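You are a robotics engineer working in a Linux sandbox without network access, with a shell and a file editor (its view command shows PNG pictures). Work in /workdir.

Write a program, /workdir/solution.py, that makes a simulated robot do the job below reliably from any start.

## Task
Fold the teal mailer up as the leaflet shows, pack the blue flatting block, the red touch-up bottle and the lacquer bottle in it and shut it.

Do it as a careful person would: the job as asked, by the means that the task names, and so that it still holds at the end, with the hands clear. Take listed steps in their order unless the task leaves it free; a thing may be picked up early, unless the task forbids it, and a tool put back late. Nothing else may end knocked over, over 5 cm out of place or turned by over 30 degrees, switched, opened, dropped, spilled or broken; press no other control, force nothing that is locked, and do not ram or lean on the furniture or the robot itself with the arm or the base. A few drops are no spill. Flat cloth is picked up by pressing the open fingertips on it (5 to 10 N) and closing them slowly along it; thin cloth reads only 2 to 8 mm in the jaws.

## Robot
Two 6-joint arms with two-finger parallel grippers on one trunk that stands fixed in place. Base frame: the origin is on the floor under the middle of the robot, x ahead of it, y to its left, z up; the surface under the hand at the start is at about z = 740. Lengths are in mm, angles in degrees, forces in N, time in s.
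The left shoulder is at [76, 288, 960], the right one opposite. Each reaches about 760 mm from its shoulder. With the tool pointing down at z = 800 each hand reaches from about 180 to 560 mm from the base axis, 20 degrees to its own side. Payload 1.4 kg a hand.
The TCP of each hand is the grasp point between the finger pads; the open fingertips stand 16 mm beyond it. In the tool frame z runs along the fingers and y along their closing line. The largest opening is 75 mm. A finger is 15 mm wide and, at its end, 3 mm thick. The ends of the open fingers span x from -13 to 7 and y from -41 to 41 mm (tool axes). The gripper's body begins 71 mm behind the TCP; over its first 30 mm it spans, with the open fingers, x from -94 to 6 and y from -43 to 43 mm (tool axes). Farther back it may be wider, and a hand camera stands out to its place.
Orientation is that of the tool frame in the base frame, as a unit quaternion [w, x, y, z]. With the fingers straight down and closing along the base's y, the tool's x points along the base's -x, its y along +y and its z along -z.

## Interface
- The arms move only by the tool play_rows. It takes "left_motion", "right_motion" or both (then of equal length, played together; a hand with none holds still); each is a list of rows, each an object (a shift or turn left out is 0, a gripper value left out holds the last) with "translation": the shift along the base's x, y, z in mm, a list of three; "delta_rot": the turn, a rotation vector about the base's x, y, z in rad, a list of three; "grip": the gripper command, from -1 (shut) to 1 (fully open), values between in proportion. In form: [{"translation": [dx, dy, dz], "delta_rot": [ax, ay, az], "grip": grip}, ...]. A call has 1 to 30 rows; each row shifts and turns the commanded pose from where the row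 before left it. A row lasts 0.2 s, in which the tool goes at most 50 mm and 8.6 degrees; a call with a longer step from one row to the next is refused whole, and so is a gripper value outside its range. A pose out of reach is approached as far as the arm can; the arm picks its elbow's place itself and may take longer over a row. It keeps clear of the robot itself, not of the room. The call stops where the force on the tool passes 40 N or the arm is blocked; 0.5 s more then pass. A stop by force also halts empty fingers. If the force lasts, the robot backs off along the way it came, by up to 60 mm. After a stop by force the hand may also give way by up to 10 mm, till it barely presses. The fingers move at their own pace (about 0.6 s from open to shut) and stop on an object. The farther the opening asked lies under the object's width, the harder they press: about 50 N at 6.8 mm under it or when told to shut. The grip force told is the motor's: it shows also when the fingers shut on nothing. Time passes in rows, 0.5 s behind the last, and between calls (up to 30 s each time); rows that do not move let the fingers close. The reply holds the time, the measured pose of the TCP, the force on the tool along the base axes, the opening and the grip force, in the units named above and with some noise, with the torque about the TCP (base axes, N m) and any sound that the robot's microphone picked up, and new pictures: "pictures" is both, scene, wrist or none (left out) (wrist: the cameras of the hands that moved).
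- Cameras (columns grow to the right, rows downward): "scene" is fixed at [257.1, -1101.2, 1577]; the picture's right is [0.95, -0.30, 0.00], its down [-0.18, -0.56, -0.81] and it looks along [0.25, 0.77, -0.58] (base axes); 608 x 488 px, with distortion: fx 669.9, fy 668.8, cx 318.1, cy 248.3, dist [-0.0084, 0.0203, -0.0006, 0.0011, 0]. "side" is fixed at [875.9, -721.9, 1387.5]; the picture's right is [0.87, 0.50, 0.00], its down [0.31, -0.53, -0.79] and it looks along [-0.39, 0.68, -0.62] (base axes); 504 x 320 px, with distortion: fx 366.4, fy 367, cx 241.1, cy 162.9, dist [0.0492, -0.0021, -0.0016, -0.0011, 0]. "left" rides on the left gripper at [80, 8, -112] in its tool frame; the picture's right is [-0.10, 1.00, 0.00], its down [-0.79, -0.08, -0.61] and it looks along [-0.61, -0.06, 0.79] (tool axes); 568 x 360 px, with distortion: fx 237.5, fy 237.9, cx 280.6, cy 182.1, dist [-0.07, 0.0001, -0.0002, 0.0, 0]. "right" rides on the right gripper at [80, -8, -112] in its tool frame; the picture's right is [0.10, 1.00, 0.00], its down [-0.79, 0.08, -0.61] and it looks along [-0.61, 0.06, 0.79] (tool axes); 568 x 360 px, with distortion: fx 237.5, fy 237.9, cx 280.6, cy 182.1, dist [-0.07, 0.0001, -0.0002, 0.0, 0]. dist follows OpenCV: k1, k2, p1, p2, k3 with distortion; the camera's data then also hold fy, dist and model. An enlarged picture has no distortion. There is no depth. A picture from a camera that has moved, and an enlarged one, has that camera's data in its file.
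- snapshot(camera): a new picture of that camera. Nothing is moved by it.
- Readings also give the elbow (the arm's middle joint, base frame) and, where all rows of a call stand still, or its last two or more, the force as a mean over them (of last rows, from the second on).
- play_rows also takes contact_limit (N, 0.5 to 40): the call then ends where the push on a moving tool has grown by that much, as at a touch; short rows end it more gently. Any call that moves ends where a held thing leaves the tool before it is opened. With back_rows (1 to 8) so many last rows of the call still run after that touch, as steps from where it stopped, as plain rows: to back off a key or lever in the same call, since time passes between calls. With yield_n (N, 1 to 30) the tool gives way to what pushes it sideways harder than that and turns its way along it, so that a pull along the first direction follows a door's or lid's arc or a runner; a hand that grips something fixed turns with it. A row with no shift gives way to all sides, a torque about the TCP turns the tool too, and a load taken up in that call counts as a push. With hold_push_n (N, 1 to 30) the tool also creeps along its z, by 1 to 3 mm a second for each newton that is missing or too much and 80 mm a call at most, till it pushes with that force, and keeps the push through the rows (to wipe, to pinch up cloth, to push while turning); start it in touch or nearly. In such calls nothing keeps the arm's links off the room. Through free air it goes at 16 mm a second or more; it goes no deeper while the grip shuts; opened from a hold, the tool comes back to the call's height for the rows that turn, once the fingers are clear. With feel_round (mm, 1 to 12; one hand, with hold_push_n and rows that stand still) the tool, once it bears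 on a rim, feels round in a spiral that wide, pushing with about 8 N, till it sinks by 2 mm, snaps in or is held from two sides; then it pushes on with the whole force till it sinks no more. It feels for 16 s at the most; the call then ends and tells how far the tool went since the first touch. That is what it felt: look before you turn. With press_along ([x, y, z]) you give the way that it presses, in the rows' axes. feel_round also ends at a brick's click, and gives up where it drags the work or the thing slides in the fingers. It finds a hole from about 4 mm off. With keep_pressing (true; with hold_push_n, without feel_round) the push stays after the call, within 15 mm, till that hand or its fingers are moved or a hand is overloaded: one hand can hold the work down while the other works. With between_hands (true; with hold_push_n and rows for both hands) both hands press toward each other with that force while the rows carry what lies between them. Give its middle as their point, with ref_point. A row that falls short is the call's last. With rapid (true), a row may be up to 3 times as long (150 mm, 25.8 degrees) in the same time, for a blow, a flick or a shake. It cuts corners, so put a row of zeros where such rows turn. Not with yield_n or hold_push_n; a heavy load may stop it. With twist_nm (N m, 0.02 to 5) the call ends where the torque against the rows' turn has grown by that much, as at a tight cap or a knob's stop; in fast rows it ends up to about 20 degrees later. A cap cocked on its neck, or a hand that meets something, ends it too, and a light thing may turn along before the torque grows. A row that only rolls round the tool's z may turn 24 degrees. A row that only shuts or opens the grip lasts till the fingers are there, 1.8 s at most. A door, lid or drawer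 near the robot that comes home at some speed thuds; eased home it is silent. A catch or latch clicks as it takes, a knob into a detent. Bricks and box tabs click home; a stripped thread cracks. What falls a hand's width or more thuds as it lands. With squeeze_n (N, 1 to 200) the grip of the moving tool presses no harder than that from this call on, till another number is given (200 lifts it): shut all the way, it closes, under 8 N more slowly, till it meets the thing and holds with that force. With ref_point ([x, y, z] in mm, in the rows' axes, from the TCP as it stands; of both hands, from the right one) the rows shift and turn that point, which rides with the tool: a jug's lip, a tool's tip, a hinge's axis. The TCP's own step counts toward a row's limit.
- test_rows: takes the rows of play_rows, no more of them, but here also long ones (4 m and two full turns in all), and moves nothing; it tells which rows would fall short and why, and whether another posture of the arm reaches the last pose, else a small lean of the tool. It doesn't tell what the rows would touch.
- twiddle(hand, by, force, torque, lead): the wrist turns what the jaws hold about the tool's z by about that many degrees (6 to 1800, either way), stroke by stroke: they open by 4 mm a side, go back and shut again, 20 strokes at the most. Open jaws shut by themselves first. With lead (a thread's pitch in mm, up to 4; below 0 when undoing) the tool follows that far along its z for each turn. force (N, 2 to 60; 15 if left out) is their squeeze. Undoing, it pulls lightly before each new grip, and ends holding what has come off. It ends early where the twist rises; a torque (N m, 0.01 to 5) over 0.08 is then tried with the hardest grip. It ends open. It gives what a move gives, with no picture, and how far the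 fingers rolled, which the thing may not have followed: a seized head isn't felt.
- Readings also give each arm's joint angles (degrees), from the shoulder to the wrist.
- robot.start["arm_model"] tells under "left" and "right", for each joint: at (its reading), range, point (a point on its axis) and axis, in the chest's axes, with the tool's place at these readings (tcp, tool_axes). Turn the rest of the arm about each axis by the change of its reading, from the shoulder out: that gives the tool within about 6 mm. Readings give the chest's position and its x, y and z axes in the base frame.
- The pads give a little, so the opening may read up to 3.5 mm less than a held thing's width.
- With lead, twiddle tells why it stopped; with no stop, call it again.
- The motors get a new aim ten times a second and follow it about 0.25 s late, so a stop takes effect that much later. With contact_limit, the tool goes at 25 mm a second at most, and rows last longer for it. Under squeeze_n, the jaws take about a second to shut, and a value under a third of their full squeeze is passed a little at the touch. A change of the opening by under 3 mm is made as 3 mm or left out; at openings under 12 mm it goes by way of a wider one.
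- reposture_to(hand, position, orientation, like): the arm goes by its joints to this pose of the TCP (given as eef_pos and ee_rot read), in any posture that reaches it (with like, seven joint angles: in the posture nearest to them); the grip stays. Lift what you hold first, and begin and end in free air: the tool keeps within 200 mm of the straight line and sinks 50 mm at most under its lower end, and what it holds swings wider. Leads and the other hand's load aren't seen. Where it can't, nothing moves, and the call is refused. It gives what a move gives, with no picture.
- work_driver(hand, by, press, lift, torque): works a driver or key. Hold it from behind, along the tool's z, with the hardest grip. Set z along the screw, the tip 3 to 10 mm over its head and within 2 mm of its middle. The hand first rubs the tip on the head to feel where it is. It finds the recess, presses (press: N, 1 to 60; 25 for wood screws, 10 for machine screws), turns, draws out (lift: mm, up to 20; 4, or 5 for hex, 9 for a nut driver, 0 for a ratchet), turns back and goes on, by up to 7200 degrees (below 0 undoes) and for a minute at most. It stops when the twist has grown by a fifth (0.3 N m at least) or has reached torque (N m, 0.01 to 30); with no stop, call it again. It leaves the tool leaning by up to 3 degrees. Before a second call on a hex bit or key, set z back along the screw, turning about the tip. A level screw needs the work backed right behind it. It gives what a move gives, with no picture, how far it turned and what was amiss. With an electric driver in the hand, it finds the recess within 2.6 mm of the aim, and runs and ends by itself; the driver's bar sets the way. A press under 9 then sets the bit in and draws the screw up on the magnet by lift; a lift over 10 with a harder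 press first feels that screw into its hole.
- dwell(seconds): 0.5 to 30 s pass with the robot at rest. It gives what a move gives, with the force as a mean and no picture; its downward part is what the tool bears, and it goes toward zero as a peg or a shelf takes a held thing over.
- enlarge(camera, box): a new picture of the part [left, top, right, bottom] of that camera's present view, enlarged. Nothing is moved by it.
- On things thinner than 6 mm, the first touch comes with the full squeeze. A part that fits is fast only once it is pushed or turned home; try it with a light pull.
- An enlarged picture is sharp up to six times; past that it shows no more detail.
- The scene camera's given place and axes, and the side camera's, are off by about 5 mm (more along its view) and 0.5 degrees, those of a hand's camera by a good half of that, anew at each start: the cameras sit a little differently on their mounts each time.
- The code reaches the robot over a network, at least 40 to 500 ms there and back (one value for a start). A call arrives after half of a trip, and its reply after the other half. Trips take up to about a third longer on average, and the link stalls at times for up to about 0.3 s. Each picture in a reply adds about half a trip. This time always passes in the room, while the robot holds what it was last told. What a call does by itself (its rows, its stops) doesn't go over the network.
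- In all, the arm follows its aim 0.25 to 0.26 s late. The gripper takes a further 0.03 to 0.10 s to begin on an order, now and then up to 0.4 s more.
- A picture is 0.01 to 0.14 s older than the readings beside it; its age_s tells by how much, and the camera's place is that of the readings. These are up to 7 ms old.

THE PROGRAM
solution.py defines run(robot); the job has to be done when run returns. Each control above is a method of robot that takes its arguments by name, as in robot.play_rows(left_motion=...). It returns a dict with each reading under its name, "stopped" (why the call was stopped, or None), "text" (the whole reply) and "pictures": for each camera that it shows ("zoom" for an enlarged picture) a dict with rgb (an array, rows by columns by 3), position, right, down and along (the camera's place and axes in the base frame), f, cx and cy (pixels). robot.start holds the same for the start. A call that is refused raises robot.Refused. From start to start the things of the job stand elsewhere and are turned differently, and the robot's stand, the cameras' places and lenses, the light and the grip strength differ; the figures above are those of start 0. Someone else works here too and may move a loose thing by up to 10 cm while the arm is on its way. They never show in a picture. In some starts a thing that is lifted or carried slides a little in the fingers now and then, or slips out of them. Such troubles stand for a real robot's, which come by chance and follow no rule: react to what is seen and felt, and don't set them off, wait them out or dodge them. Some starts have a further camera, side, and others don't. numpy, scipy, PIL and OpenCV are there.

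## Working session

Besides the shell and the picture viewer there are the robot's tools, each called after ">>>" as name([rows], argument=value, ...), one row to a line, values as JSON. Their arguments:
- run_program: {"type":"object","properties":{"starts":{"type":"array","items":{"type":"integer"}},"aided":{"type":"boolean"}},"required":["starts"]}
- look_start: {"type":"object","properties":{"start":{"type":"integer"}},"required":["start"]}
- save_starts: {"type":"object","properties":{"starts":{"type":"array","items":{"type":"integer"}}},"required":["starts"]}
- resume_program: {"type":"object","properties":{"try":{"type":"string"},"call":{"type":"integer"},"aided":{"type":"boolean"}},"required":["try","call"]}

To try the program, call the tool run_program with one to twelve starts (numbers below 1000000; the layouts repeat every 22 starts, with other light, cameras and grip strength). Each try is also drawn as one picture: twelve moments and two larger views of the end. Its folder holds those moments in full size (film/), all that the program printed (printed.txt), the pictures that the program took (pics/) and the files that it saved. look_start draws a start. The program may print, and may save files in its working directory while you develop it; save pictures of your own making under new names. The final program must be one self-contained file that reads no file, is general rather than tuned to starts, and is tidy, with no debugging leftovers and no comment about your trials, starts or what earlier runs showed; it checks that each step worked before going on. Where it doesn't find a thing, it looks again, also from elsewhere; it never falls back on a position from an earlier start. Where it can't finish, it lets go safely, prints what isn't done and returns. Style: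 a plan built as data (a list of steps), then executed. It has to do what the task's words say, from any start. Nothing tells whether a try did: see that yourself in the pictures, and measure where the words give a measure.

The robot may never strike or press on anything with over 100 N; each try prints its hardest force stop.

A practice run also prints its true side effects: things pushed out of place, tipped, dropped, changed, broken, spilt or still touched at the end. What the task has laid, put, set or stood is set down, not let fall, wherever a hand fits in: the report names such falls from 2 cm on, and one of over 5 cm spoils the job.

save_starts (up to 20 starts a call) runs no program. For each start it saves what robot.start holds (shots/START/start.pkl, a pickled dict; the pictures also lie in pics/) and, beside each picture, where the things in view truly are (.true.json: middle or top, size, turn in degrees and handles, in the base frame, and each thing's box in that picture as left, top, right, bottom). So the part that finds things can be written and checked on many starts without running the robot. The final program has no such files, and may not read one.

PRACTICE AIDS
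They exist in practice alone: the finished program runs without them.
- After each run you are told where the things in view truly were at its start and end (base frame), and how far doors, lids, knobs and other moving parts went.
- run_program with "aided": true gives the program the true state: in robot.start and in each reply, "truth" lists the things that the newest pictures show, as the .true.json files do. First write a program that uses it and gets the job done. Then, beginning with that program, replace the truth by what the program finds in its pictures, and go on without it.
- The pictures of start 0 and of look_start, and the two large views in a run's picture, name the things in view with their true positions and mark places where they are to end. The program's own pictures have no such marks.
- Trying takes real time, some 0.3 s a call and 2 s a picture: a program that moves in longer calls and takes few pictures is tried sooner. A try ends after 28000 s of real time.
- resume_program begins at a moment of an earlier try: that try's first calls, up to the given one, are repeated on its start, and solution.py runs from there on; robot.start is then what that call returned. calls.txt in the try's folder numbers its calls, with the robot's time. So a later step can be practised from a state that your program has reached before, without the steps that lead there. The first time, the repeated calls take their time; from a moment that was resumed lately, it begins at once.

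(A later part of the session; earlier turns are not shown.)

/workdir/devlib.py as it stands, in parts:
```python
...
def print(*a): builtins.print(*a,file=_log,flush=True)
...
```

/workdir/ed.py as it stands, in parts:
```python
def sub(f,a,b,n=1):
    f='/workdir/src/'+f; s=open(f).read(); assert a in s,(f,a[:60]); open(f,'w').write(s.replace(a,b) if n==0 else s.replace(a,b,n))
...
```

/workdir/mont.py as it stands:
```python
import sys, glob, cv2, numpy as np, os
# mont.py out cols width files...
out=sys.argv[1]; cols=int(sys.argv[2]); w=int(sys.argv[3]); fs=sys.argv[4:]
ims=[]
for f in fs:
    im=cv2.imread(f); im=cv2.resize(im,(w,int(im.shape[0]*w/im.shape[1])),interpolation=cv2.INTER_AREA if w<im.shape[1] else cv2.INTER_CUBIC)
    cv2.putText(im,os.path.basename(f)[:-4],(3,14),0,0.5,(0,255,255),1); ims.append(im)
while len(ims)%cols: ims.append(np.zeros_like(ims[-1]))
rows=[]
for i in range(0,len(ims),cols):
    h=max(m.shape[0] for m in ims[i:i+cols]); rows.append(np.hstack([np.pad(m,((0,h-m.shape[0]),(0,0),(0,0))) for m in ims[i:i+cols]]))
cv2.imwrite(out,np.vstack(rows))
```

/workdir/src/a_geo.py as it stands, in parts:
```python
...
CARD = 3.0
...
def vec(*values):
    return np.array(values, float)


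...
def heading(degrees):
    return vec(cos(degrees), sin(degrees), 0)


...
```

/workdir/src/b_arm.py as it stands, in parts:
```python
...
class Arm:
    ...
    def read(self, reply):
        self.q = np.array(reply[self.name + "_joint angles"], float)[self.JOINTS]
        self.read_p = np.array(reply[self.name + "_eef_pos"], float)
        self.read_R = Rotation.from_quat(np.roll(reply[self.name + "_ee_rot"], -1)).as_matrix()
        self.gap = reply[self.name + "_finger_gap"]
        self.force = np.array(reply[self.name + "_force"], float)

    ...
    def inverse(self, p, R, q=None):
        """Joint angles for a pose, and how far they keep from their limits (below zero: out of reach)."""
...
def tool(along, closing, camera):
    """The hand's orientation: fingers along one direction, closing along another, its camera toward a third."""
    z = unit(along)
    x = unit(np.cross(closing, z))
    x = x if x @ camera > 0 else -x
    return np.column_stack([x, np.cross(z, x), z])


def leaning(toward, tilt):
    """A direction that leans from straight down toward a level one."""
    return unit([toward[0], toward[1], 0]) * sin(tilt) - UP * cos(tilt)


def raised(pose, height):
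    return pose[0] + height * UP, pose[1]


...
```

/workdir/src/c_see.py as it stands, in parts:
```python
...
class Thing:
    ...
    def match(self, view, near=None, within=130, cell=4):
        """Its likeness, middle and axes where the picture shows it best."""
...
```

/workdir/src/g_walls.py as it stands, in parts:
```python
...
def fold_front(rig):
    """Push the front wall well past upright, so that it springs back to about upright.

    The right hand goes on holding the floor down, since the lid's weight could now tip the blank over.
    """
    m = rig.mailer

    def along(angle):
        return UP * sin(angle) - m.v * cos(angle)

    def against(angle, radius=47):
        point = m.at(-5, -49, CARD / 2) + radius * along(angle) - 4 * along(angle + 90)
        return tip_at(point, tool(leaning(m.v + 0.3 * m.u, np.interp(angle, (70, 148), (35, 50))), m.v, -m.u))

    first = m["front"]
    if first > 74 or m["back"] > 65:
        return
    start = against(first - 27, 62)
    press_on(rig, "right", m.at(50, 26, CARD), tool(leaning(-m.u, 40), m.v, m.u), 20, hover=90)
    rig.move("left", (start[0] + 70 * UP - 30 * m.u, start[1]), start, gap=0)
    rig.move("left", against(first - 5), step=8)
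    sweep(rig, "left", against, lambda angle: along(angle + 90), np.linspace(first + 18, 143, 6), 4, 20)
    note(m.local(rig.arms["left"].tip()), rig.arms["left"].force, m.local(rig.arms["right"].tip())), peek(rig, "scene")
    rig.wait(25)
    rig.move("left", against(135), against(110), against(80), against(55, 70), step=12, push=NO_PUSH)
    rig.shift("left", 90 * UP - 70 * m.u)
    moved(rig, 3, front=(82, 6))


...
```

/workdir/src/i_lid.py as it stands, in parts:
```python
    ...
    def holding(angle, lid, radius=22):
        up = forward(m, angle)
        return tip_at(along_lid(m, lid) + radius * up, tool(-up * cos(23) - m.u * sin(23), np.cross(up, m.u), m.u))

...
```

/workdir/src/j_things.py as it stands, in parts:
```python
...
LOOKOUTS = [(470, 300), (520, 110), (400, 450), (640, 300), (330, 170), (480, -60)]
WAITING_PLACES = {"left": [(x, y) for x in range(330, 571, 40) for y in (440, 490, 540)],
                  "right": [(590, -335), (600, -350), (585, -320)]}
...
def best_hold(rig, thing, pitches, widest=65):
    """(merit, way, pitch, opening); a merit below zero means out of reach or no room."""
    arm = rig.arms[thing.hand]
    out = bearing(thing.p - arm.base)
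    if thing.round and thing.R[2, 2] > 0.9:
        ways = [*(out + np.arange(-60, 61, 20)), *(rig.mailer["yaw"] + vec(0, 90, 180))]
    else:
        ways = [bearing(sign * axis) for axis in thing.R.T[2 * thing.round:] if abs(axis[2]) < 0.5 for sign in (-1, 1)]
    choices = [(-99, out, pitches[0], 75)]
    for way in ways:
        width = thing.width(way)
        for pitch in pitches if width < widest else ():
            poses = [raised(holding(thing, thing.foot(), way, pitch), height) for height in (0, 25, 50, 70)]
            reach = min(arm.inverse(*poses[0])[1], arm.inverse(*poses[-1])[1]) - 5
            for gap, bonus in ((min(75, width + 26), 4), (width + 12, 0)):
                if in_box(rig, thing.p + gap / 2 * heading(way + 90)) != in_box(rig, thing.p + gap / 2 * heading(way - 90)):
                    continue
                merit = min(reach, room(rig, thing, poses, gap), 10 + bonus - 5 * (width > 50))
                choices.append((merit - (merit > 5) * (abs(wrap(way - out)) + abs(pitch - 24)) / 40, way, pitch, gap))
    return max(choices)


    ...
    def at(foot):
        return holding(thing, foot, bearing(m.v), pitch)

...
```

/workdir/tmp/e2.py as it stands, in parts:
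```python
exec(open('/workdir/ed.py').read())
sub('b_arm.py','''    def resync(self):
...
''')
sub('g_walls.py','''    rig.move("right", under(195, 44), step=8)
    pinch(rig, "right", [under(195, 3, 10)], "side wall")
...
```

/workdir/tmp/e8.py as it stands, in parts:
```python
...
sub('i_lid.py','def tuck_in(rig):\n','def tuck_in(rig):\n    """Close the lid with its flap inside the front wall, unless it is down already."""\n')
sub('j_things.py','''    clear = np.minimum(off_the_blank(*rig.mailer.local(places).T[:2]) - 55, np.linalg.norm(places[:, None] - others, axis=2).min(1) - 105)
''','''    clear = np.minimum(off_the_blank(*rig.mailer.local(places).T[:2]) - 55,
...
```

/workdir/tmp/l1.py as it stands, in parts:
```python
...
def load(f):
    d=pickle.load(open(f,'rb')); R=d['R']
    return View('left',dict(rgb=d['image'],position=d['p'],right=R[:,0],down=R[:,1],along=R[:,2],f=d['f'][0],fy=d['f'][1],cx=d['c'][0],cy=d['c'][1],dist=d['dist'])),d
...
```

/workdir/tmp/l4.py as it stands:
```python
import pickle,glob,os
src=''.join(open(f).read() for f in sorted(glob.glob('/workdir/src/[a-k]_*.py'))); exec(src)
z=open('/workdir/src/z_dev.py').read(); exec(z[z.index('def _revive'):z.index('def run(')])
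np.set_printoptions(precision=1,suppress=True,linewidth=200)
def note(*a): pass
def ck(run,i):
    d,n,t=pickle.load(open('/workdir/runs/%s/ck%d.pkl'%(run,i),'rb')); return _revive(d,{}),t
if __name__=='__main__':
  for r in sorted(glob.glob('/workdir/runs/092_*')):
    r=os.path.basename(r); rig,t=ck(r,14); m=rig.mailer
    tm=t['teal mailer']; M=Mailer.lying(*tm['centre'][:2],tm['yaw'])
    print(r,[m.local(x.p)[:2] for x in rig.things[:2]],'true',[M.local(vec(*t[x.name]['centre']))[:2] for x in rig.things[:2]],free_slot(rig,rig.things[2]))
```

View /workdir/m.jpg

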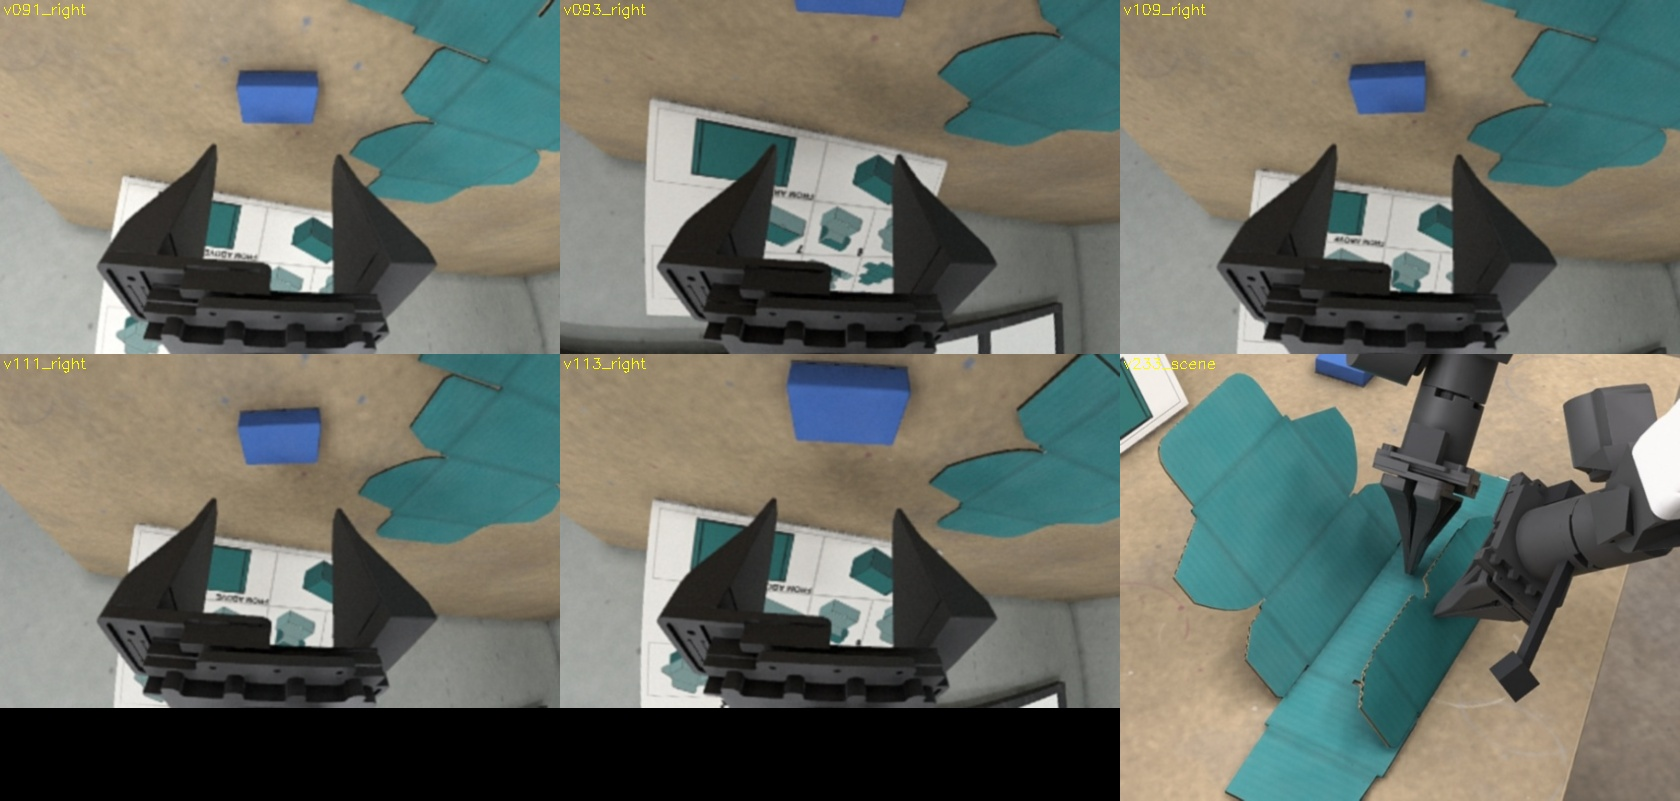

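```bash
cd /workdir; cat > tmp/pj.py <<'E'
import pickle,numpy as np,cv2
np.set_printoptions(precision=2,suppress=True)
for n in (91,93,100,102,109,111,113,115):
    d=pickle.load(open('/workdir/runs/102_start80/i%03d.pkl'%n,'rb'))
    X=np.array([614,-140,750.])-d['p']; c=d['R'].T@X
    im=d['image'].astype(float); m=(im[...,2]>1.5*im[...,0])&(im[...,2]>1.3*im[...,1]); ys,xs=np.nonzero(m)
    print(n,d['p'],d['R'][:,2],'proj',c[:2]/c[2]*d['f']+d['c'],'seen',xs.mean().round(),ys.mean().round(),m.sum())
E
python tmp/pj.py; sed -n 89,93p runs/102_start80/trace.txt | sed 's/ l tip.*|//'; sed -n 89,93p runs/102_start80/calls.txt; grep -n "def place" -A14 src/d_fit.py; grep -n "class View" -A22 src/c_see.py
```

```text
91 [ 508.5  -182.13  917.84] [ 0.84  0.33 -0.44] proj [287.34  44.86] seen 281.0 99.0 3951
93 [ 542.94 -172.59  881.36] [ 0.89  0.38 -0.27] proj [298.32 -44.54] seen 297.0 7.0 1524
100 [ 503.36 -188.46  910.63] [ 0.82  0.35 -0.46] proj [286.46  67.52] seen 281.0 95.0 3943
102 [ 523.27 -191.83  878.93] [ 0.85  0.44 -0.29] proj [296.69  20.25] seen 300.0 10.0 2094
109 [ 482.15 -175.03  907.84] [ 0.84  0.27 -0.47] proj [276.15  90.11] seen 272.0 89.0 3605
111 [ 511.23 -175.96  918.09] [ 0.86  0.27 -0.43] proj [291.27  36.34] seen 284.0 84.0 4203
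113 [ 525.61 -184.59  860.25] [ 0.86  0.37 -0.34] proj [297.58  55.74] seen 291.0 49.0 8936
115 [ 509.79 -193.82  913.39] [ 0.8   0.39 -0.45] proj [290.46  59.41] seen 280.0 92.0 4013
89 park r tip[ 358 -231 203] aim[ 359 -231 204] g75 F[1 1 0]
90 take r tip[228 130 88] aim[227 126 84] g75 F[ 0 -4 0]
91 take r tip[228 130 88] aim[227 126 84] g75 F[ 0 -4 0]
92 take r tip[219 180 87] aim[216 177 84] g75 F[ 0 -2 0]
93 take r tip[219 180 87] aim[216 177 84] g75 F[ 0 -2 0]
89 135.3 s play_rows
90 138.8 s play_rows
91 139.2 s snapshot
92 141.5 s play_rows
93 141.7 s snapshot
55:    def place(self, view, x=None):
56-        x = self.x if x is None else x
57-        error = x[self.PART[view.name]]
58-        if view.arm:
59-            R, t = view.arm.drift(view.q, error, x[self.PART[view.name + " play"]])
60-            view.p = R @ (view.given_p + view.tool_R @ error[12:15]) + t
61-            view.R = R @ rot(view.tool_R @ np.radians(error[15:])) @ view.given_R
62-        else:
63-            view.p, view.R = view.given_p + error[:3], rot(np.radians(error[3:])) @ view.given_R
64-        return view
65-
66-    def camera_motion(self, view):
67-        """How the camera shifts and turns with each value."""
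68-        motion = np.zeros((6, len(self.x)))
69-        self.place(view)
14:class View:
15-    """A picture with its camera. p and R are the camera's place and axes as best known."""
16-
17-    def __init__(self, name, picture, arm=None):
18-        self.name, self.arm = name, arm
19-        self.image = cv2.GaussianBlur(np.asarray(picture["rgb"], np.float32), (0, 0), 0.7)
20-        self.given_p = self.p = np.array(picture["position"], float)
21-        axes = np.column_stack([picture["right"], picture["down"], picture["along"]])
22-        self.given_R = self.R = Rotation.from_matrix(axes).as_matrix()
23-        self.f = vec(picture["f"], picture.get("fy", picture["f"]))
24-        self.centre = vec(picture["cx"], picture["cy"])
25-        self.dist = np.zeros(5) if picture.get("dist") is None else np.array(picture["dist"], float)
26-        self.size = vec(*self.image.shape[1::-1])
27-        if arm:
28-            self.q, self.tool_R, self.gap = arm.q, arm.read_R, arm.gap
29-        bench = self.bench_colour()
30-        cast = np.clip(bench / bench[1] / BENCH_HUE, 0.9, 1.1).astype(np.float32)
31-        r, g, b = np.moveaxis(self.image / cast, 2, 0)
32-        self.green = np.ascontiguousarray(g)
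33-        self.teal = (np.minimum(g, b) - r - np.maximum(0, b - 1.15 * g)) / (r + g + b + 60)
34-        self.colours = self.sort_colours(bench)
35-        self.label = (self.teal > 0.06).astype(np.float32) - self.colours["bench"]
36-        self.coarse = None
```

```bash
cd /workdir/runs/102_start80; ls pics | grep -i "right" | sed -n 1,60p | tr '\n' ' ' | cut -c1-900; echo; cat pics/$(ls pics | grep "right.json" | sed -n 12p) | tr -d ' \n' | cut -c1-500
```

```text
000_right.json 000_right.png 003_right.json 003_right.png 028_right.json 028_right.png 029_right.json 029_right.png 031_right.json 031_right.png 032_right.json 032_right.png 035_right.json 035_right.png 036_right.json 036_right.png 039_right.json 039_right.png 044_right.json 044_right.png 046_right.json 046_right.png 057_right.json 057_right.png 111_right.json 111_right.png 113_right.json 113_right.png 116_right.json 116_right.png 118_right.json 118_right.png 122_right.json 122_right.png 124_right.json 124_right.png 126_right.json 126_right.png 129_right.json 129_right.png 132_right.json 132_right.png 134_right.json 134_right.png 137_right.json 137_right.png 139_right.json 139_right.png 151_right.json 151_right.png 156_right.json 156_right.png 159_right.json 159_right.png 161_right.json 161_right.png 178_right.json 178_right.png 189_right.json 189_right.png 

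{"position":[214.0,-328.7,1064.9],"right":[-0.0781,0.9963,0.0361],"down":[0.7429,0.034,0.6686],"along":[0.6649,0.0791,-0.7427],"f":237.5,"cx":280.6,"cy":182.1,"fy":237.9,"dist":[-0.07,0.0001,-0.0002,0.0,0],"model":"radial","age_s":0.097}
```

```bash
cd /workdir/runs/102_start80; for n in 111 113 122 124 132 134 137 139; do python -c "
import json;d=json.load(open('pics/${n}_right.json'));print($n,d['position'],d['along'],d['age_s'])"; done; cd /workdir; python mont.py m.jpg 2 700 runs/102_start80/pics/111_right.png runs/102_start80/pics/132_right.png
```

```text
111 [511.9, -171.7, 923.5] [0.8534, 0.3659, -0.3714] 0.098
113 [547.0, -161.3, 888.8] [0.8892, 0.4125, -0.198] 0.101
122 [507.1, -177.4, 915.9] [0.8329, 0.3897, -0.3929] 0.093
124 [526.8, -181.3, 885.6] [0.8552, 0.472, -0.2143] 0.096
132 [485.1, -164.1, 913.1] [0.8597, 0.3042, -0.4103] 0.095
134 [515.0, -165.1, 924.1] [0.8765, 0.3104, -0.3681] 0.088
137 [530.2, -172.7, 866.7] [0.8708, 0.4088, -0.2732] 0.095
139 [513.7, -182.9, 918.6] [0.8194, 0.4237, -0.3862] 0.081
```

View /workdir/m.jpg

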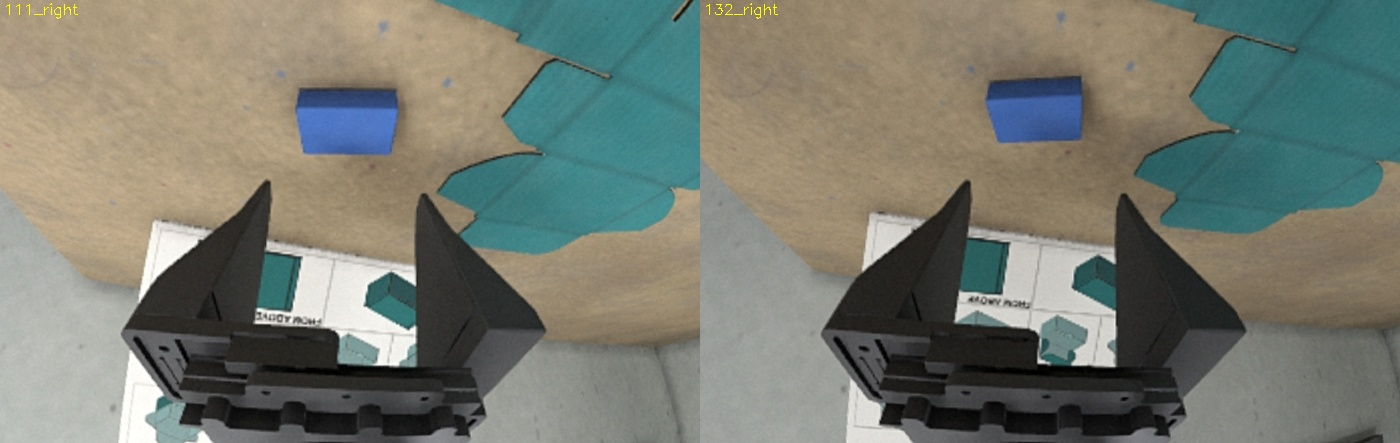

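```bash
cd /workdir; cat > tmp/pj2.py <<'E'
exec(open('/workdir/tmp/l4.py').read().split("if __name__")[0])
import json
rig,_=ck('102_start80',1); arm=rig.arms['right']
print(arm.limits.T)
Rc=np.column_stack([[0.10,1,0],[-0.79,0.08,-0.61],[-0.61,0.06,0.79]]); Rc=Rotation.from_matrix(Rc).as_matrix()
for n,ok in ((111,0),(113,1),(122,0),(124,1),(132,1),(134,0),(137,1),(139,0)):
    d=json.load(open('/workdir/runs/102_start80/pics/%d_right.json'%n)); C=Rotation.from_matrix(np.column_stack([d['right'],d['down'],d['along']])).as_matrix()
    R=C@Rc.T; p=np.array(d['position'])-R@vec(80,-8,-112)
    print(n,ok,p.round(),*arm.inverse(p,R))
E
python tmp/pj2.py
```

```text
[[-148.  -88.    2.  -88.    2. -118.]
 [ 173.  118.  175.   88.  178.  118.]]
111 0 [ 628. -122.  868.] [16.3 66.1 30.8 52.8 86.2  0.2] 28.768928851806237
113 1 [ 669. -105.  857.] [16.5 67.6 34.7 37.1 84.9 -1.2] 32.674183170564106
122 0 [ 620. -124.  857.] [16.2 64.2 36.4 50.6 85.4 -1.7] 34.3566397162098
124 1 [ 644. -117.  851.] [15.6 58.1 53.6 29.  81.9 -5.1] 51.57704512668889
132 1 [ 602. -123.  852.] [17.2 57.9 49.3 44.7 88.1  4.8] 43.30057877114842
134 0 [ 634. -123.  869.] [16.3 70.3 22.3 56.8 87.8  3.6] 20.296544574555156
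137 1 [ 649. -117.  824.] [15.9 65.3 44.3 34.2 84.6 -1.8] 42.32998106316961
139 0 [ 625. -125.  861.] [15.9 66.4 31.4 53.1 84.2 -4.2] 29.363240835111668
```

```bash
cd /workdir; cat > tmp/spots.py <<'E'
import re,glob,numpy as np
n=0
for d in sorted(glob.glob('runs/0[89]*_start*')+glob.glob('runs/1*_start*')):
    try: L=open(d+'/log.txt').read().split('\n')
    except: continue
    step=''; bad=[]
    for l in L:
        if l.startswith('--'): step=l.split()[1]
        m=re.match(r'\s*spot (\w+) (\w+) (\S+) \[([^\]]*)\].*T\[([^\]]*)\]',l)
        if m and float(m[3])>.6 and step!='find_things':
            n+=1; e=np.array(m[4].split(),float)[:2]-np.array(m[5].split(','),float)[:2]
            if np.linalg.norm(e)>24: bad.append('%s %s %s %s'%(m[1],m[3],e.round(),m[5]))
    if bad: print(d[5:],bad[:4])
print(n)
E
python tmp/spots.py | cut -c1-230
```

```text
087_start0 ['red 0.90 [-17.  18.] 587, 427, 760']
087_start17 ['blue 0.80 [28. -6.] 389, -37, 753', 'blue 0.77 [35. -4.] 391, -38, 753', 'blue 0.70 [42. -4.] 391, -38, 754', 'blue 0.73 [36. -4.] 391, -38, 753']
087_start5 ['red 0.67 [-27.  23.] 476, 516, 760', 'blue 0.88 [13. 20.] 574, -340, 750']
088_start17 ['red 0.91 [ 85. -66.] 532, -72, 760']
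092_start29 ['red 0.83 [ 36. -10.] 616, 90, 760']
092_start35 ['cream 0.70 [-23.  15.] 553, 480, 760', 'cream 0.67 [-21.  15.] 553, 480, 760', 'cream 0.73 [-22.  15.] 548, 476, 760', 'cream 0.70 [-23.  13.] 548, 476, 760']
092_start36 ['blue 0.88 [ 38. -29.] 619, -130, 750']
093_start44 ['red 0.87 [-20.  17.] 593, 426, 760']
093_start49 ['red 0.85 [-21.  20.] 472, 521, 760', 'red 0.84 [-20.  21.] 472, 521, 760']
100_start66 ['red 0.92 [-18.  18.] 587, 426, 760', 'cream 0.71 [-24.  12.] 391, 429, 760']
100_start71 ['red 0.84 [-24.  20.] 472, 522, 760', 'red 0.65 [-24.  25.] 472, 522, 760']
102_start78 ['blue 0.77 [29. 11.] 538, -414, 750']
102_start80 ['blue 0.78 [45. 11.] 619, -130, 750', 'blue 0.91 [36. -0.] 619, -130, 750', 'blue 0.98 [27. -2.] 619, -130, 750']
502
```

```bash
cd /workdir; cat > tmp/pj3.py <<'E'
exec(open('/workdir/tmp/l4.py').read().split("if __name__")[0])
rig,_=ck('102_start80',1); arm=rig.arms['left']; t=rig.things[1]
for r in (480,500,520,535,555,575,600,630,660):
    foot=arm.base+r*heading(20); print(r,*['%d:%3.0f/%3.0f'%(pitch,*[arm.inverse(*raised(holding(t,foot,20,pitch),h))[0][2] for h in (0,75)]) for pitch in (8,21,24,29,36,48,56)])
E
python tmp/pj3.py; grep -A12 -m1 "spot red left 0.83" runs/092_start29/log.txt | cut -c1-120 | head -8;  grep -A5 -m1 "spot blue right 0.88" runs/092_start36/log.txt | cut -c1-120; grep -B2 -A5 -m1 "spot blue right 0.77" runs/102_start78/log.txt | cut -c1-120
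```

```text
480 8: 61/ 52 21: 87/ 81 24: 92/ 86 29: 99/ 94 36:109/105 48:122/120 56:129/128
500 8: 48/ 35 21: 79/ 73 24: 84/ 79 29: 93/ 87 36:103/ 98 48:117/114 56:124/123
520 8: 25/ 15 21: 70/ 63 24: 76/ 70 29: 85/ 80 36: 96/ 92 48:111/109 56:118/118
535 8: 15/ 13 21: 63/ 55 24: 70/ 63 29: 79/ 74 36: 91/ 87 48:106/104 56:114/113
555 8: 13/ 10 21: 51/ 40 24: 59/ 51 29: 71/ 65 36: 83/ 79 48:100/ 98 56:108/107
575 8: 10/  7 21: 33/ 35 24: 46/ 34 29: 61/ 53 36: 75/ 70 48: 93/ 91 56:102/101
600 8:  7/  4 21: 17/ 14 24: 31/ 16 29: 44/ 32 36: 63/ 58 48: 84/ 82 56: 94/ 93
630 8:  4/  2 21: 13/ 10 24: 15/ 12 29: 19/ 16 36: 44/ 34 48: 72/ 69 56: 83/ 82
660 8:  2/  2 21: 10/  7 24: 12/  9 29: 15/ 12 36: 20/ 17 48: 56/ 52 56: 70/ 69
spot red left 0.83 [652.5 80.5 760. ] 0.00 True T[616, 90, 760] y159.0 t0
spot red left 0.42 [626.9 76. 756. ] 79.0 False T[616, 90, 760] y159.0 t0
spot red left 0.00 None False False T[616, 90, 760] y159.0 t0
spot red left 0.71 [605.4 96.1 760. ] 0.00 True T[616, 90, 760] y159.0 t0
spot red left 0.82 [624. 92. 760.] 0.00 True T[616, 90, 760] y159.0 t0
spot red left 0.82 [611.6 99.5 760. ] 0.00 True T[616, 90, 760] y159.0 t0
spot red left 0.85 [612.8 100. 760. ] 0.00 True T[616, 90, 760] y159.0 t0
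gap 31.0 [614.5 99.2 751.6] -19.9 36 13.7
spot blue right 0.88 [ 657. -159.2 750. ] 100.0 True T[619, -130, 750] y114.0 t0
spot blue right 0.55 [ 626.1 -136. 750. ] 114.0 True T[619, -130, 750] y114.0 t0
spot blue right 0.79 [ 615.9 -135.9 750. ] 110.0 True T[619, -130, 750] y114.0 t0
gap 60.2 [ 619. -135.5 748.2] 20.0 36 8.6
! moved 105 blue fl [619.0 -129.0 750.0] [598.0 -299.0 761.0] 1
! moved 106 blue fl [598.0 -299.0 761.0] [594.0 -299.0 757.0] 1
gap 0.00 [ 588.5 -322.9 746.3] -2.0 29 13.9
spot blue right 0.60 [ 580.3 -403. 750. ] -2.0 True T[538, -414, 750] y-2.0 t0
spot blue right 0.77 [ 567.1 -402.8 750. ] 0.00 True T[538, -414, 750] y-2.0 t0
spot blue right 0.88 [ 555.1 -403.4 750. ] -2.0 True T[538, -414, 750] y-2.0 t0
spot blue right 0.89 [ 555.7 -403.9 750. ] -2.0 True T[538, -414, 750] y-2.0 t0
gap 37.4 [ 556.3 -405.9 745.3] -2.0 29 13.6
! moved 533 blue fl [539.0 -416.0 750.0] [396.0 -45.0 824.0] 1
! moved 535 blue fl [399.0 -43.0 824.0] [401.0 -43.0 764.0] 0
```

```bash
cd /workdir; cat > tmp/e3.py <<'E'
exec(open('/workdir/ed.py').read())
sub('g_walls.py','''m.at(50, 26, CARD), tool(leaning(-m.u, 40), m.v, m.u), 20, hover=90)''','''m.at(50, 29, CARD), tool(leaning(-m.u - 0.1 * m.v, 40), m.v, m.u), 20, hover=90)''')
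sub('j_things.py','''[(x, y) for x in range(330, 571, 40) for y in (440, 490, 540)],''','''[(x, y) for x in range(330, 571, 40) for y in (440, 490, 540) if x + y < 1100],''')
sub('j_things.py','''            reach = min(arm.inverse(*poses[0])[1], arm.inverse(*poses[-1])[1]) - 5
''','''            (_, low), (q, high) = arm.inverse(*poses[0]), arm.inverse(*poses[-1])
            reach = min(low - 5, high - 5, np.interp(q[2], (0, 40, 50), (-4, 0, 14)))   # a straight elbow reads poorly
''')
E
python tmp/e3.py; sed -n 1,200p src/i_lid.py
```

```text
# ---------------------------------------------------------------- the lid

def fold_wing(rig, hand):
    """The push begins low down and far out on the wing, where its own crease gives before the lid's does."""
    m, s, name = rig.mailer, -OUTWARD[hand], f"{hand} wing"
    deepest = 158 if m[name] < 60 else 166

    def along(angle):
        return s * m.u * cos(angle) - m.v * sin(angle)

    def against(angle, off=4):
        R = tool(leaning(-s * m.u + m.v * (0.1 + angle / 400), 50), m.v, UP) @ turn(UP, -25 * s)
        radius, height = (np.interp(angle, (50, 100), ends) for ends in ((46, 41), (105, 117)))
        return tip_at(m.at(74.4 * s, 49, height) + radius * along(angle) - off * along(angle + 90), R)

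    p, R = against(0, 26)
    rig.move(hand, (p + 80 * s * m.u + 30 * UP - 90 * m.v, R), (p + 60 * s * m.u, R), gap=0)
    rig.move(hand, (p, R), step=15)
    settle(rig, hand, p, offset=np.zeros(3), within=3)
    sweep(rig, hand, against, lambda angle: along(angle + 90), np.linspace(25, deepest, 6), 2, 16)
    note(m.local(rig.arms[hand].tip()), m.local(against(deepest)[0] + against(deepest)[1] @ TIP)), peek(rig, hand, "scene")
    rig.wait(15)
    rig.move(hand, against(130), against(95), against(55), step=10, push=NO_PUSH)
    rig.shift(hand, 60 * s * m.u + 40 * UP - 30 * m.v)
    moved(rig, 3, **{name: (93, 10)}, lid=(0, 5))
    survey(rig, hand)


def forward(m, angle):
    """The direction that is tipped so far from upright toward the box's front."""
    return UP * cos(angle) - m.v * sin(angle)


def along_lid(m, lid, radius=94.6):
    return m.at(-8, 49, 66.5) + radius * forward(m, lid)


def fold_tuck(rig):
    """Pinch the tuck flap and tip it forward while the lid leans back. The left hand keeps the box from tipping.

    A flap that was bent before and would not go in is bent further.
    """
    m = rig.mailer
    lid, flap = m["lid"], m["lid"] + m["tuck"]
    back, released = (-20, 60) if m["tuck"] < 20 else (-55, 78)
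    if flap > 84:
        return

    def holding(angle, lid, radius=22):
        up = forward(m, angle)
        return tip_at(along_lid(m, lid) + radius * up, tool(-up * cos(23) - m.u * sin(23), np.cross(up, m.u), m.u))

    press_edge(rig, "left", m.at(-60, -50, 66.5), tool(leaning(m.u, 50), UP, -m.v), -8 * UP)
    note(m.local(rig.arms["left"].tip()))
    rig.move("right", holding(max(30, flap), lid, 110), holding(flap + 6, lid, 75), gap=50)
    rig.move("right", holding(flap + 2, lid), step=12)
    settle(rig, "right", holding(flap + 2, lid)[0], offset=np.zeros(3), within=3)
    pinch(rig, "right", what="tuck flap")
    bending = np.linspace((flap + 6, lid + 2), (84, back), 8)
    rig.move("right", holding(*bending[0]), step=2, push=-3 * UP)
    rig.move("right", *[holding(*angles) for angles in bending], step=6, swing=5)
    note(m.local(rig.arms["right"].tip())), peek(rig, "scene")
    rig.wait(20)
    rig.move("right", *[holding(released, share * back) for share in (0.5, 0.2, -0.25, 0)], step=6, swing=6, push=NO_PUSH)
    rig.grip("right", 30)
    rig.move("right", holding(released, 0, 45), holding(released - 15, 0, 100), step=15)
    lift_off(rig, "left", 20)
    rig.shift("left", 50 * UP - 80 * m.u)
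    moved(rig, 5, tuck=(released, 10), lid=(0, 6))
    survey(rig)


def spanning(m, tips):
    """The right hand's pose that puts its fingertips at two points, coming in from the side."""
    closing = unit(tips[0] - tips[1])
    return tip_at(tips.mean(0) + 10 * m.u, tool(np.cross(m.u, closing) * cos(54) - m.u * sin(54), closing, m.u), CORNER)


# the left fingertips' way round to the back wall: u, v, w and how far the hand is turned toward the wall
BEHIND_BOX = [(-170, 0, 110, -0.1), (-150, 78, 60, -0.05), (-60, 78, 35, 0.05), (-10, 70, 28, 0.14)]


def behind_box(m, u, v, w, round_by):
    return tip_at(m.at(u, v, w), tool(leaning(m.u - round_by * m.v, 50), UP + 0.1 * m.v, -m.v), CORNER)


def back_up(rig):
    """Stand the left fingertips behind the back wall, so that the box cannot slide away. One that has is drawn in."""
    m = rig.mailer
    strayed = max(0, (m.p - work_place(rig).p) @ m.v - 20) * m.v
    rig.move("left", *[behind_box(m, *place) for place in BEHIND_BOX], gap=0)
    settle(rig, "left", m.at(-10, 62, 28), offset=CORNER)
    rig.shift("left", -12 * m.v - strayed, step=3)
    note(m.local(rig.arms["left"].tip(CORNER)))
    rig.known.suppose({"x": (m["x"] - strayed[0], 4), "y": (m["y"] - strayed[1], 4), "yaw": (m["yaw"], 2)})
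    rig.look("right", "scene")


def astride(m, lid, tuck, near=46.0, far=59.0, off=1.5):
    """Two fingertip places: so far out on the tuck flap's outer face, and so far up the lid's, or off it."""
    return np.array([along_lid(m, lid) + near * forward(m, lid + tuck) + 1.5 * forward(m, lid + tuck - 90),
                     along_lid(m, lid, far) - off * forward(m, lid + 90)])


def span(rig, tips, push, extra):
    """Take the right hand's fingertips to two points. The soft arm lags: gives what to ask for beyond the next ones."""
    arm, (p, R) = rig.arms["right"], spanning(rig.mailer, tips)
    path = rig.line("right", [(p + extra, R)], 4, 3)
    gaps = np.linspace(arm.gap, np.linalg.norm(tips[0] - tips[1]), len(path) + 1)[1:]
    gaps = np.r_[gaps, gaps[-1], gaps[-1]]
    rig.play({"right": path + path[-1:] * 2}, {"right": gaps}, {"right": -push * UP}, sliding=True)
    note("lag", (p + R @ TIP - arm.tip()) @ rig.mailer.R, extra @ rig.mailer.R, arm.gap, gaps[-1]), peek(rig, "scene")
    return limited(extra + 0.6 * (p + R @ TIP - arm.tip()), 18)


def swing_lid(rig, by, extra):
    """Carry the gripped lid round its hinge. The hand turns with it for as long as its wrist can."""
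    m, arm = rig.mailer, rig.arms["right"]
    hinge, middle, R, R_next = m.at(0, 49, 66.5), arm.tip(), arm.pose()[1], arm.pose()[1]
    for angle in np.linspace(0, by, 3)[1:]:
        roll = turn(m.u, angle)
        goal = hinge + roll @ (middle - hinge)
        if arm.inverse(*tip_at(goal, roll @ R), arm.q)[1] > 10:
            R_next = roll @ R
        rig.move("right", tip_at(goal + extra, R_next), step=4, swing=3, sliding=True)
        extra = limited(extra + 0.6 * (goal - arm.tip()), 18)
        note("lag", (goal - arm.tip()) @ m.R, extra @ m.R, arm.q), peek(rig, "scene")
    return extra


# lid and tuck angles, the fingertips' places as for astride, and the downward push
BENDING = [(6, 60, (45, 104, 28), 1.1), (8, 76, (45, 84, 24), 1.8), (10, 92, (45, 68, 21), 2.3), (15, 96, (44, 64), 2.5),
           (25, 104, (44, 64), 2.8), (33, 114, (44, 62), 3), (39, 123, (44, 60), 3.2)]
# the near fingertip's v and w, and the lid's angle under the far one
LETTING_IN = [(-48, 72, 69), (-70, 84, 78), (-70, 82, 86)]


def bend_tuck(rig):
    """One finger bends the tuck flap down, then both squeeze it right in, astride its crease. Gives the arm's lag."""
    m, arm = rig.mailer, rig.arms["right"]
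    lid, tuck = m["lid"], m["tuck"]
    first = astride(m, lid, tuck, 43, 122, 28)
    p, R = spanning(m, first)
    way_in = [(p + 60 * UP + 90 * m.u - 50 * m.v, R), (p + 45 * UP + 20 * m.u, R), (p + 22 * UP, R)]
    if not rig.move("right", *way_in, gap=62):
        raise Trouble("the right hand cannot get over the tuck flap")
    settle(rig, "right", p + 16 * UP, offset=np.zeros(3))
    extra = (arm.aim[0] - arm.pose()[0]) * vec(1, 1, 0)
    span(rig, first, 0, extra)
    for least, bent, places, push in BENDING:
        leaning_to = max(least, min(lid + 4, 46))
        if bent > tuck + 3:
            way_in.append(arm.pose())
            extra = span(rig, astride(m, leaning_to, bent, *places), push, extra)
        if bent == 96:
            moved(rig, 1, lid=(leaning_to + 3, 10), tuck=(90, 12))
            rig.look("right", "scene", tries=30)
            if rig.mailer["lid"] > leaning_to + 10:
                rig.move("right", *way_in[::-1], gap=70, push=NO_PUSH, step=8, sliding=True)
                raise Trouble("the lid gave way before its flap")
    return extra


def lower_lid(rig, extra):
    """Bring the lid down with its flap squeezed in, and let the flap go inside the front wall."""
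    for guess in (35, 53):
        moved(rig, 5, lid=(guess, 10), tuck=(128, 5))
        rig.look("right", "scene", tries=30)
        if rig.mailer["lid"] < 50:
            extra = swing_lid(rig, min(32, 55 - rig.mailer["lid"]), extra)
    m, arm = rig.mailer, rig.arms["right"]
    for v, w, lid in LETTING_IN:
        extra = span(rig, np.array([m.at(-8, v, w), astride(m, lid, 0)[1]]), 4.5, extra)
    rig.wait(12)
    rig.move("right", raised(arm.pose(), 10), raised(arm.pose(), 70), step=15, push=NO_PUSH)


def tuck_in(rig):
    """Close the lid with its flap inside the front wall, unless it is down already."""
    if rig.mailer["lid"] > 64:
        return
    back_up(rig)
    m = rig.mailer
    try:
        lower_lid(rig, bend_tuck(rig))
        moved(rig, 8, lid=(80, 8), tuck=(95, 6), left_wing=(90, 2), right_wing=(90, 2))
    except Trouble:
        moved(rig, 8, lid=(15, 15), tuck=(65, 15))
        raise
    finally:
        rig.move("left", *[behind_box(m, *place) for place in BEHIND_BOX[::-1]], step=15)
    survey(rig)


def press_lid(rig):
    """Press the lid right down near its front, and hold it there till its crease has set."""
    m = rig.mailer
    rest(rig, "left")
    press_on(rig, "right", m.on("lid", 0, 190, -CARD), tool(leaning(m.v, 8), m.v, m.u), 4, hover=40)
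    rig.move("right", tip_at(m.at(0, -28, 66), rig.arms["right"].aim[1]), push=-10 * UP, step=3)
```

```bash
cd /workdir; cp -r src tmp/src_102; python fin.py; wc -l solution.py; python -c "import ast;ast.parse(open('solution.py').read())"; grep -n "note(\|peek(\|keep(\|truth\|open(\|pickle" solution.py; head -30 solution.py
```

```text
undefined: set()
2213 lines
2212 solution.py
"""Fold the teal mailer as its leaflet shows, pack the flatting block and the two bottles in it, and shut it.

The mailer is modelled as flat panels joined by creases. That model and the arms' errors are fitted to the pictures,
and every move is laid out in the mailer's own frame. Card springs back, so each crease is bent well past its angle
and held there for a while. make_plan lists the stages of the job, and run carries them out.
"""
import re

import cv2
import numpy as np
from scipy.spatial.transform import Rotation

TABLE = 740.0
CARD = 3.0
UP = np.array([0.0, 0.0, 1.0])
# in the tool's axes: the middle of the fingertips, and their corner on the camera's side
TIP = np.array([0.0, 0.0, 16.0])
CORNER = np.array([5.0, 0.0, 16.0])
HANDS = ("left", "right")
OTHER = {"left": "right", "right": "left"}
OUTWARD = {"left": 1, "right": -1}


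class Trouble(Exception):
    """A step did not come out as it should."""


# ---------------------------------------------------------------- geometry

def vec(*values):
```

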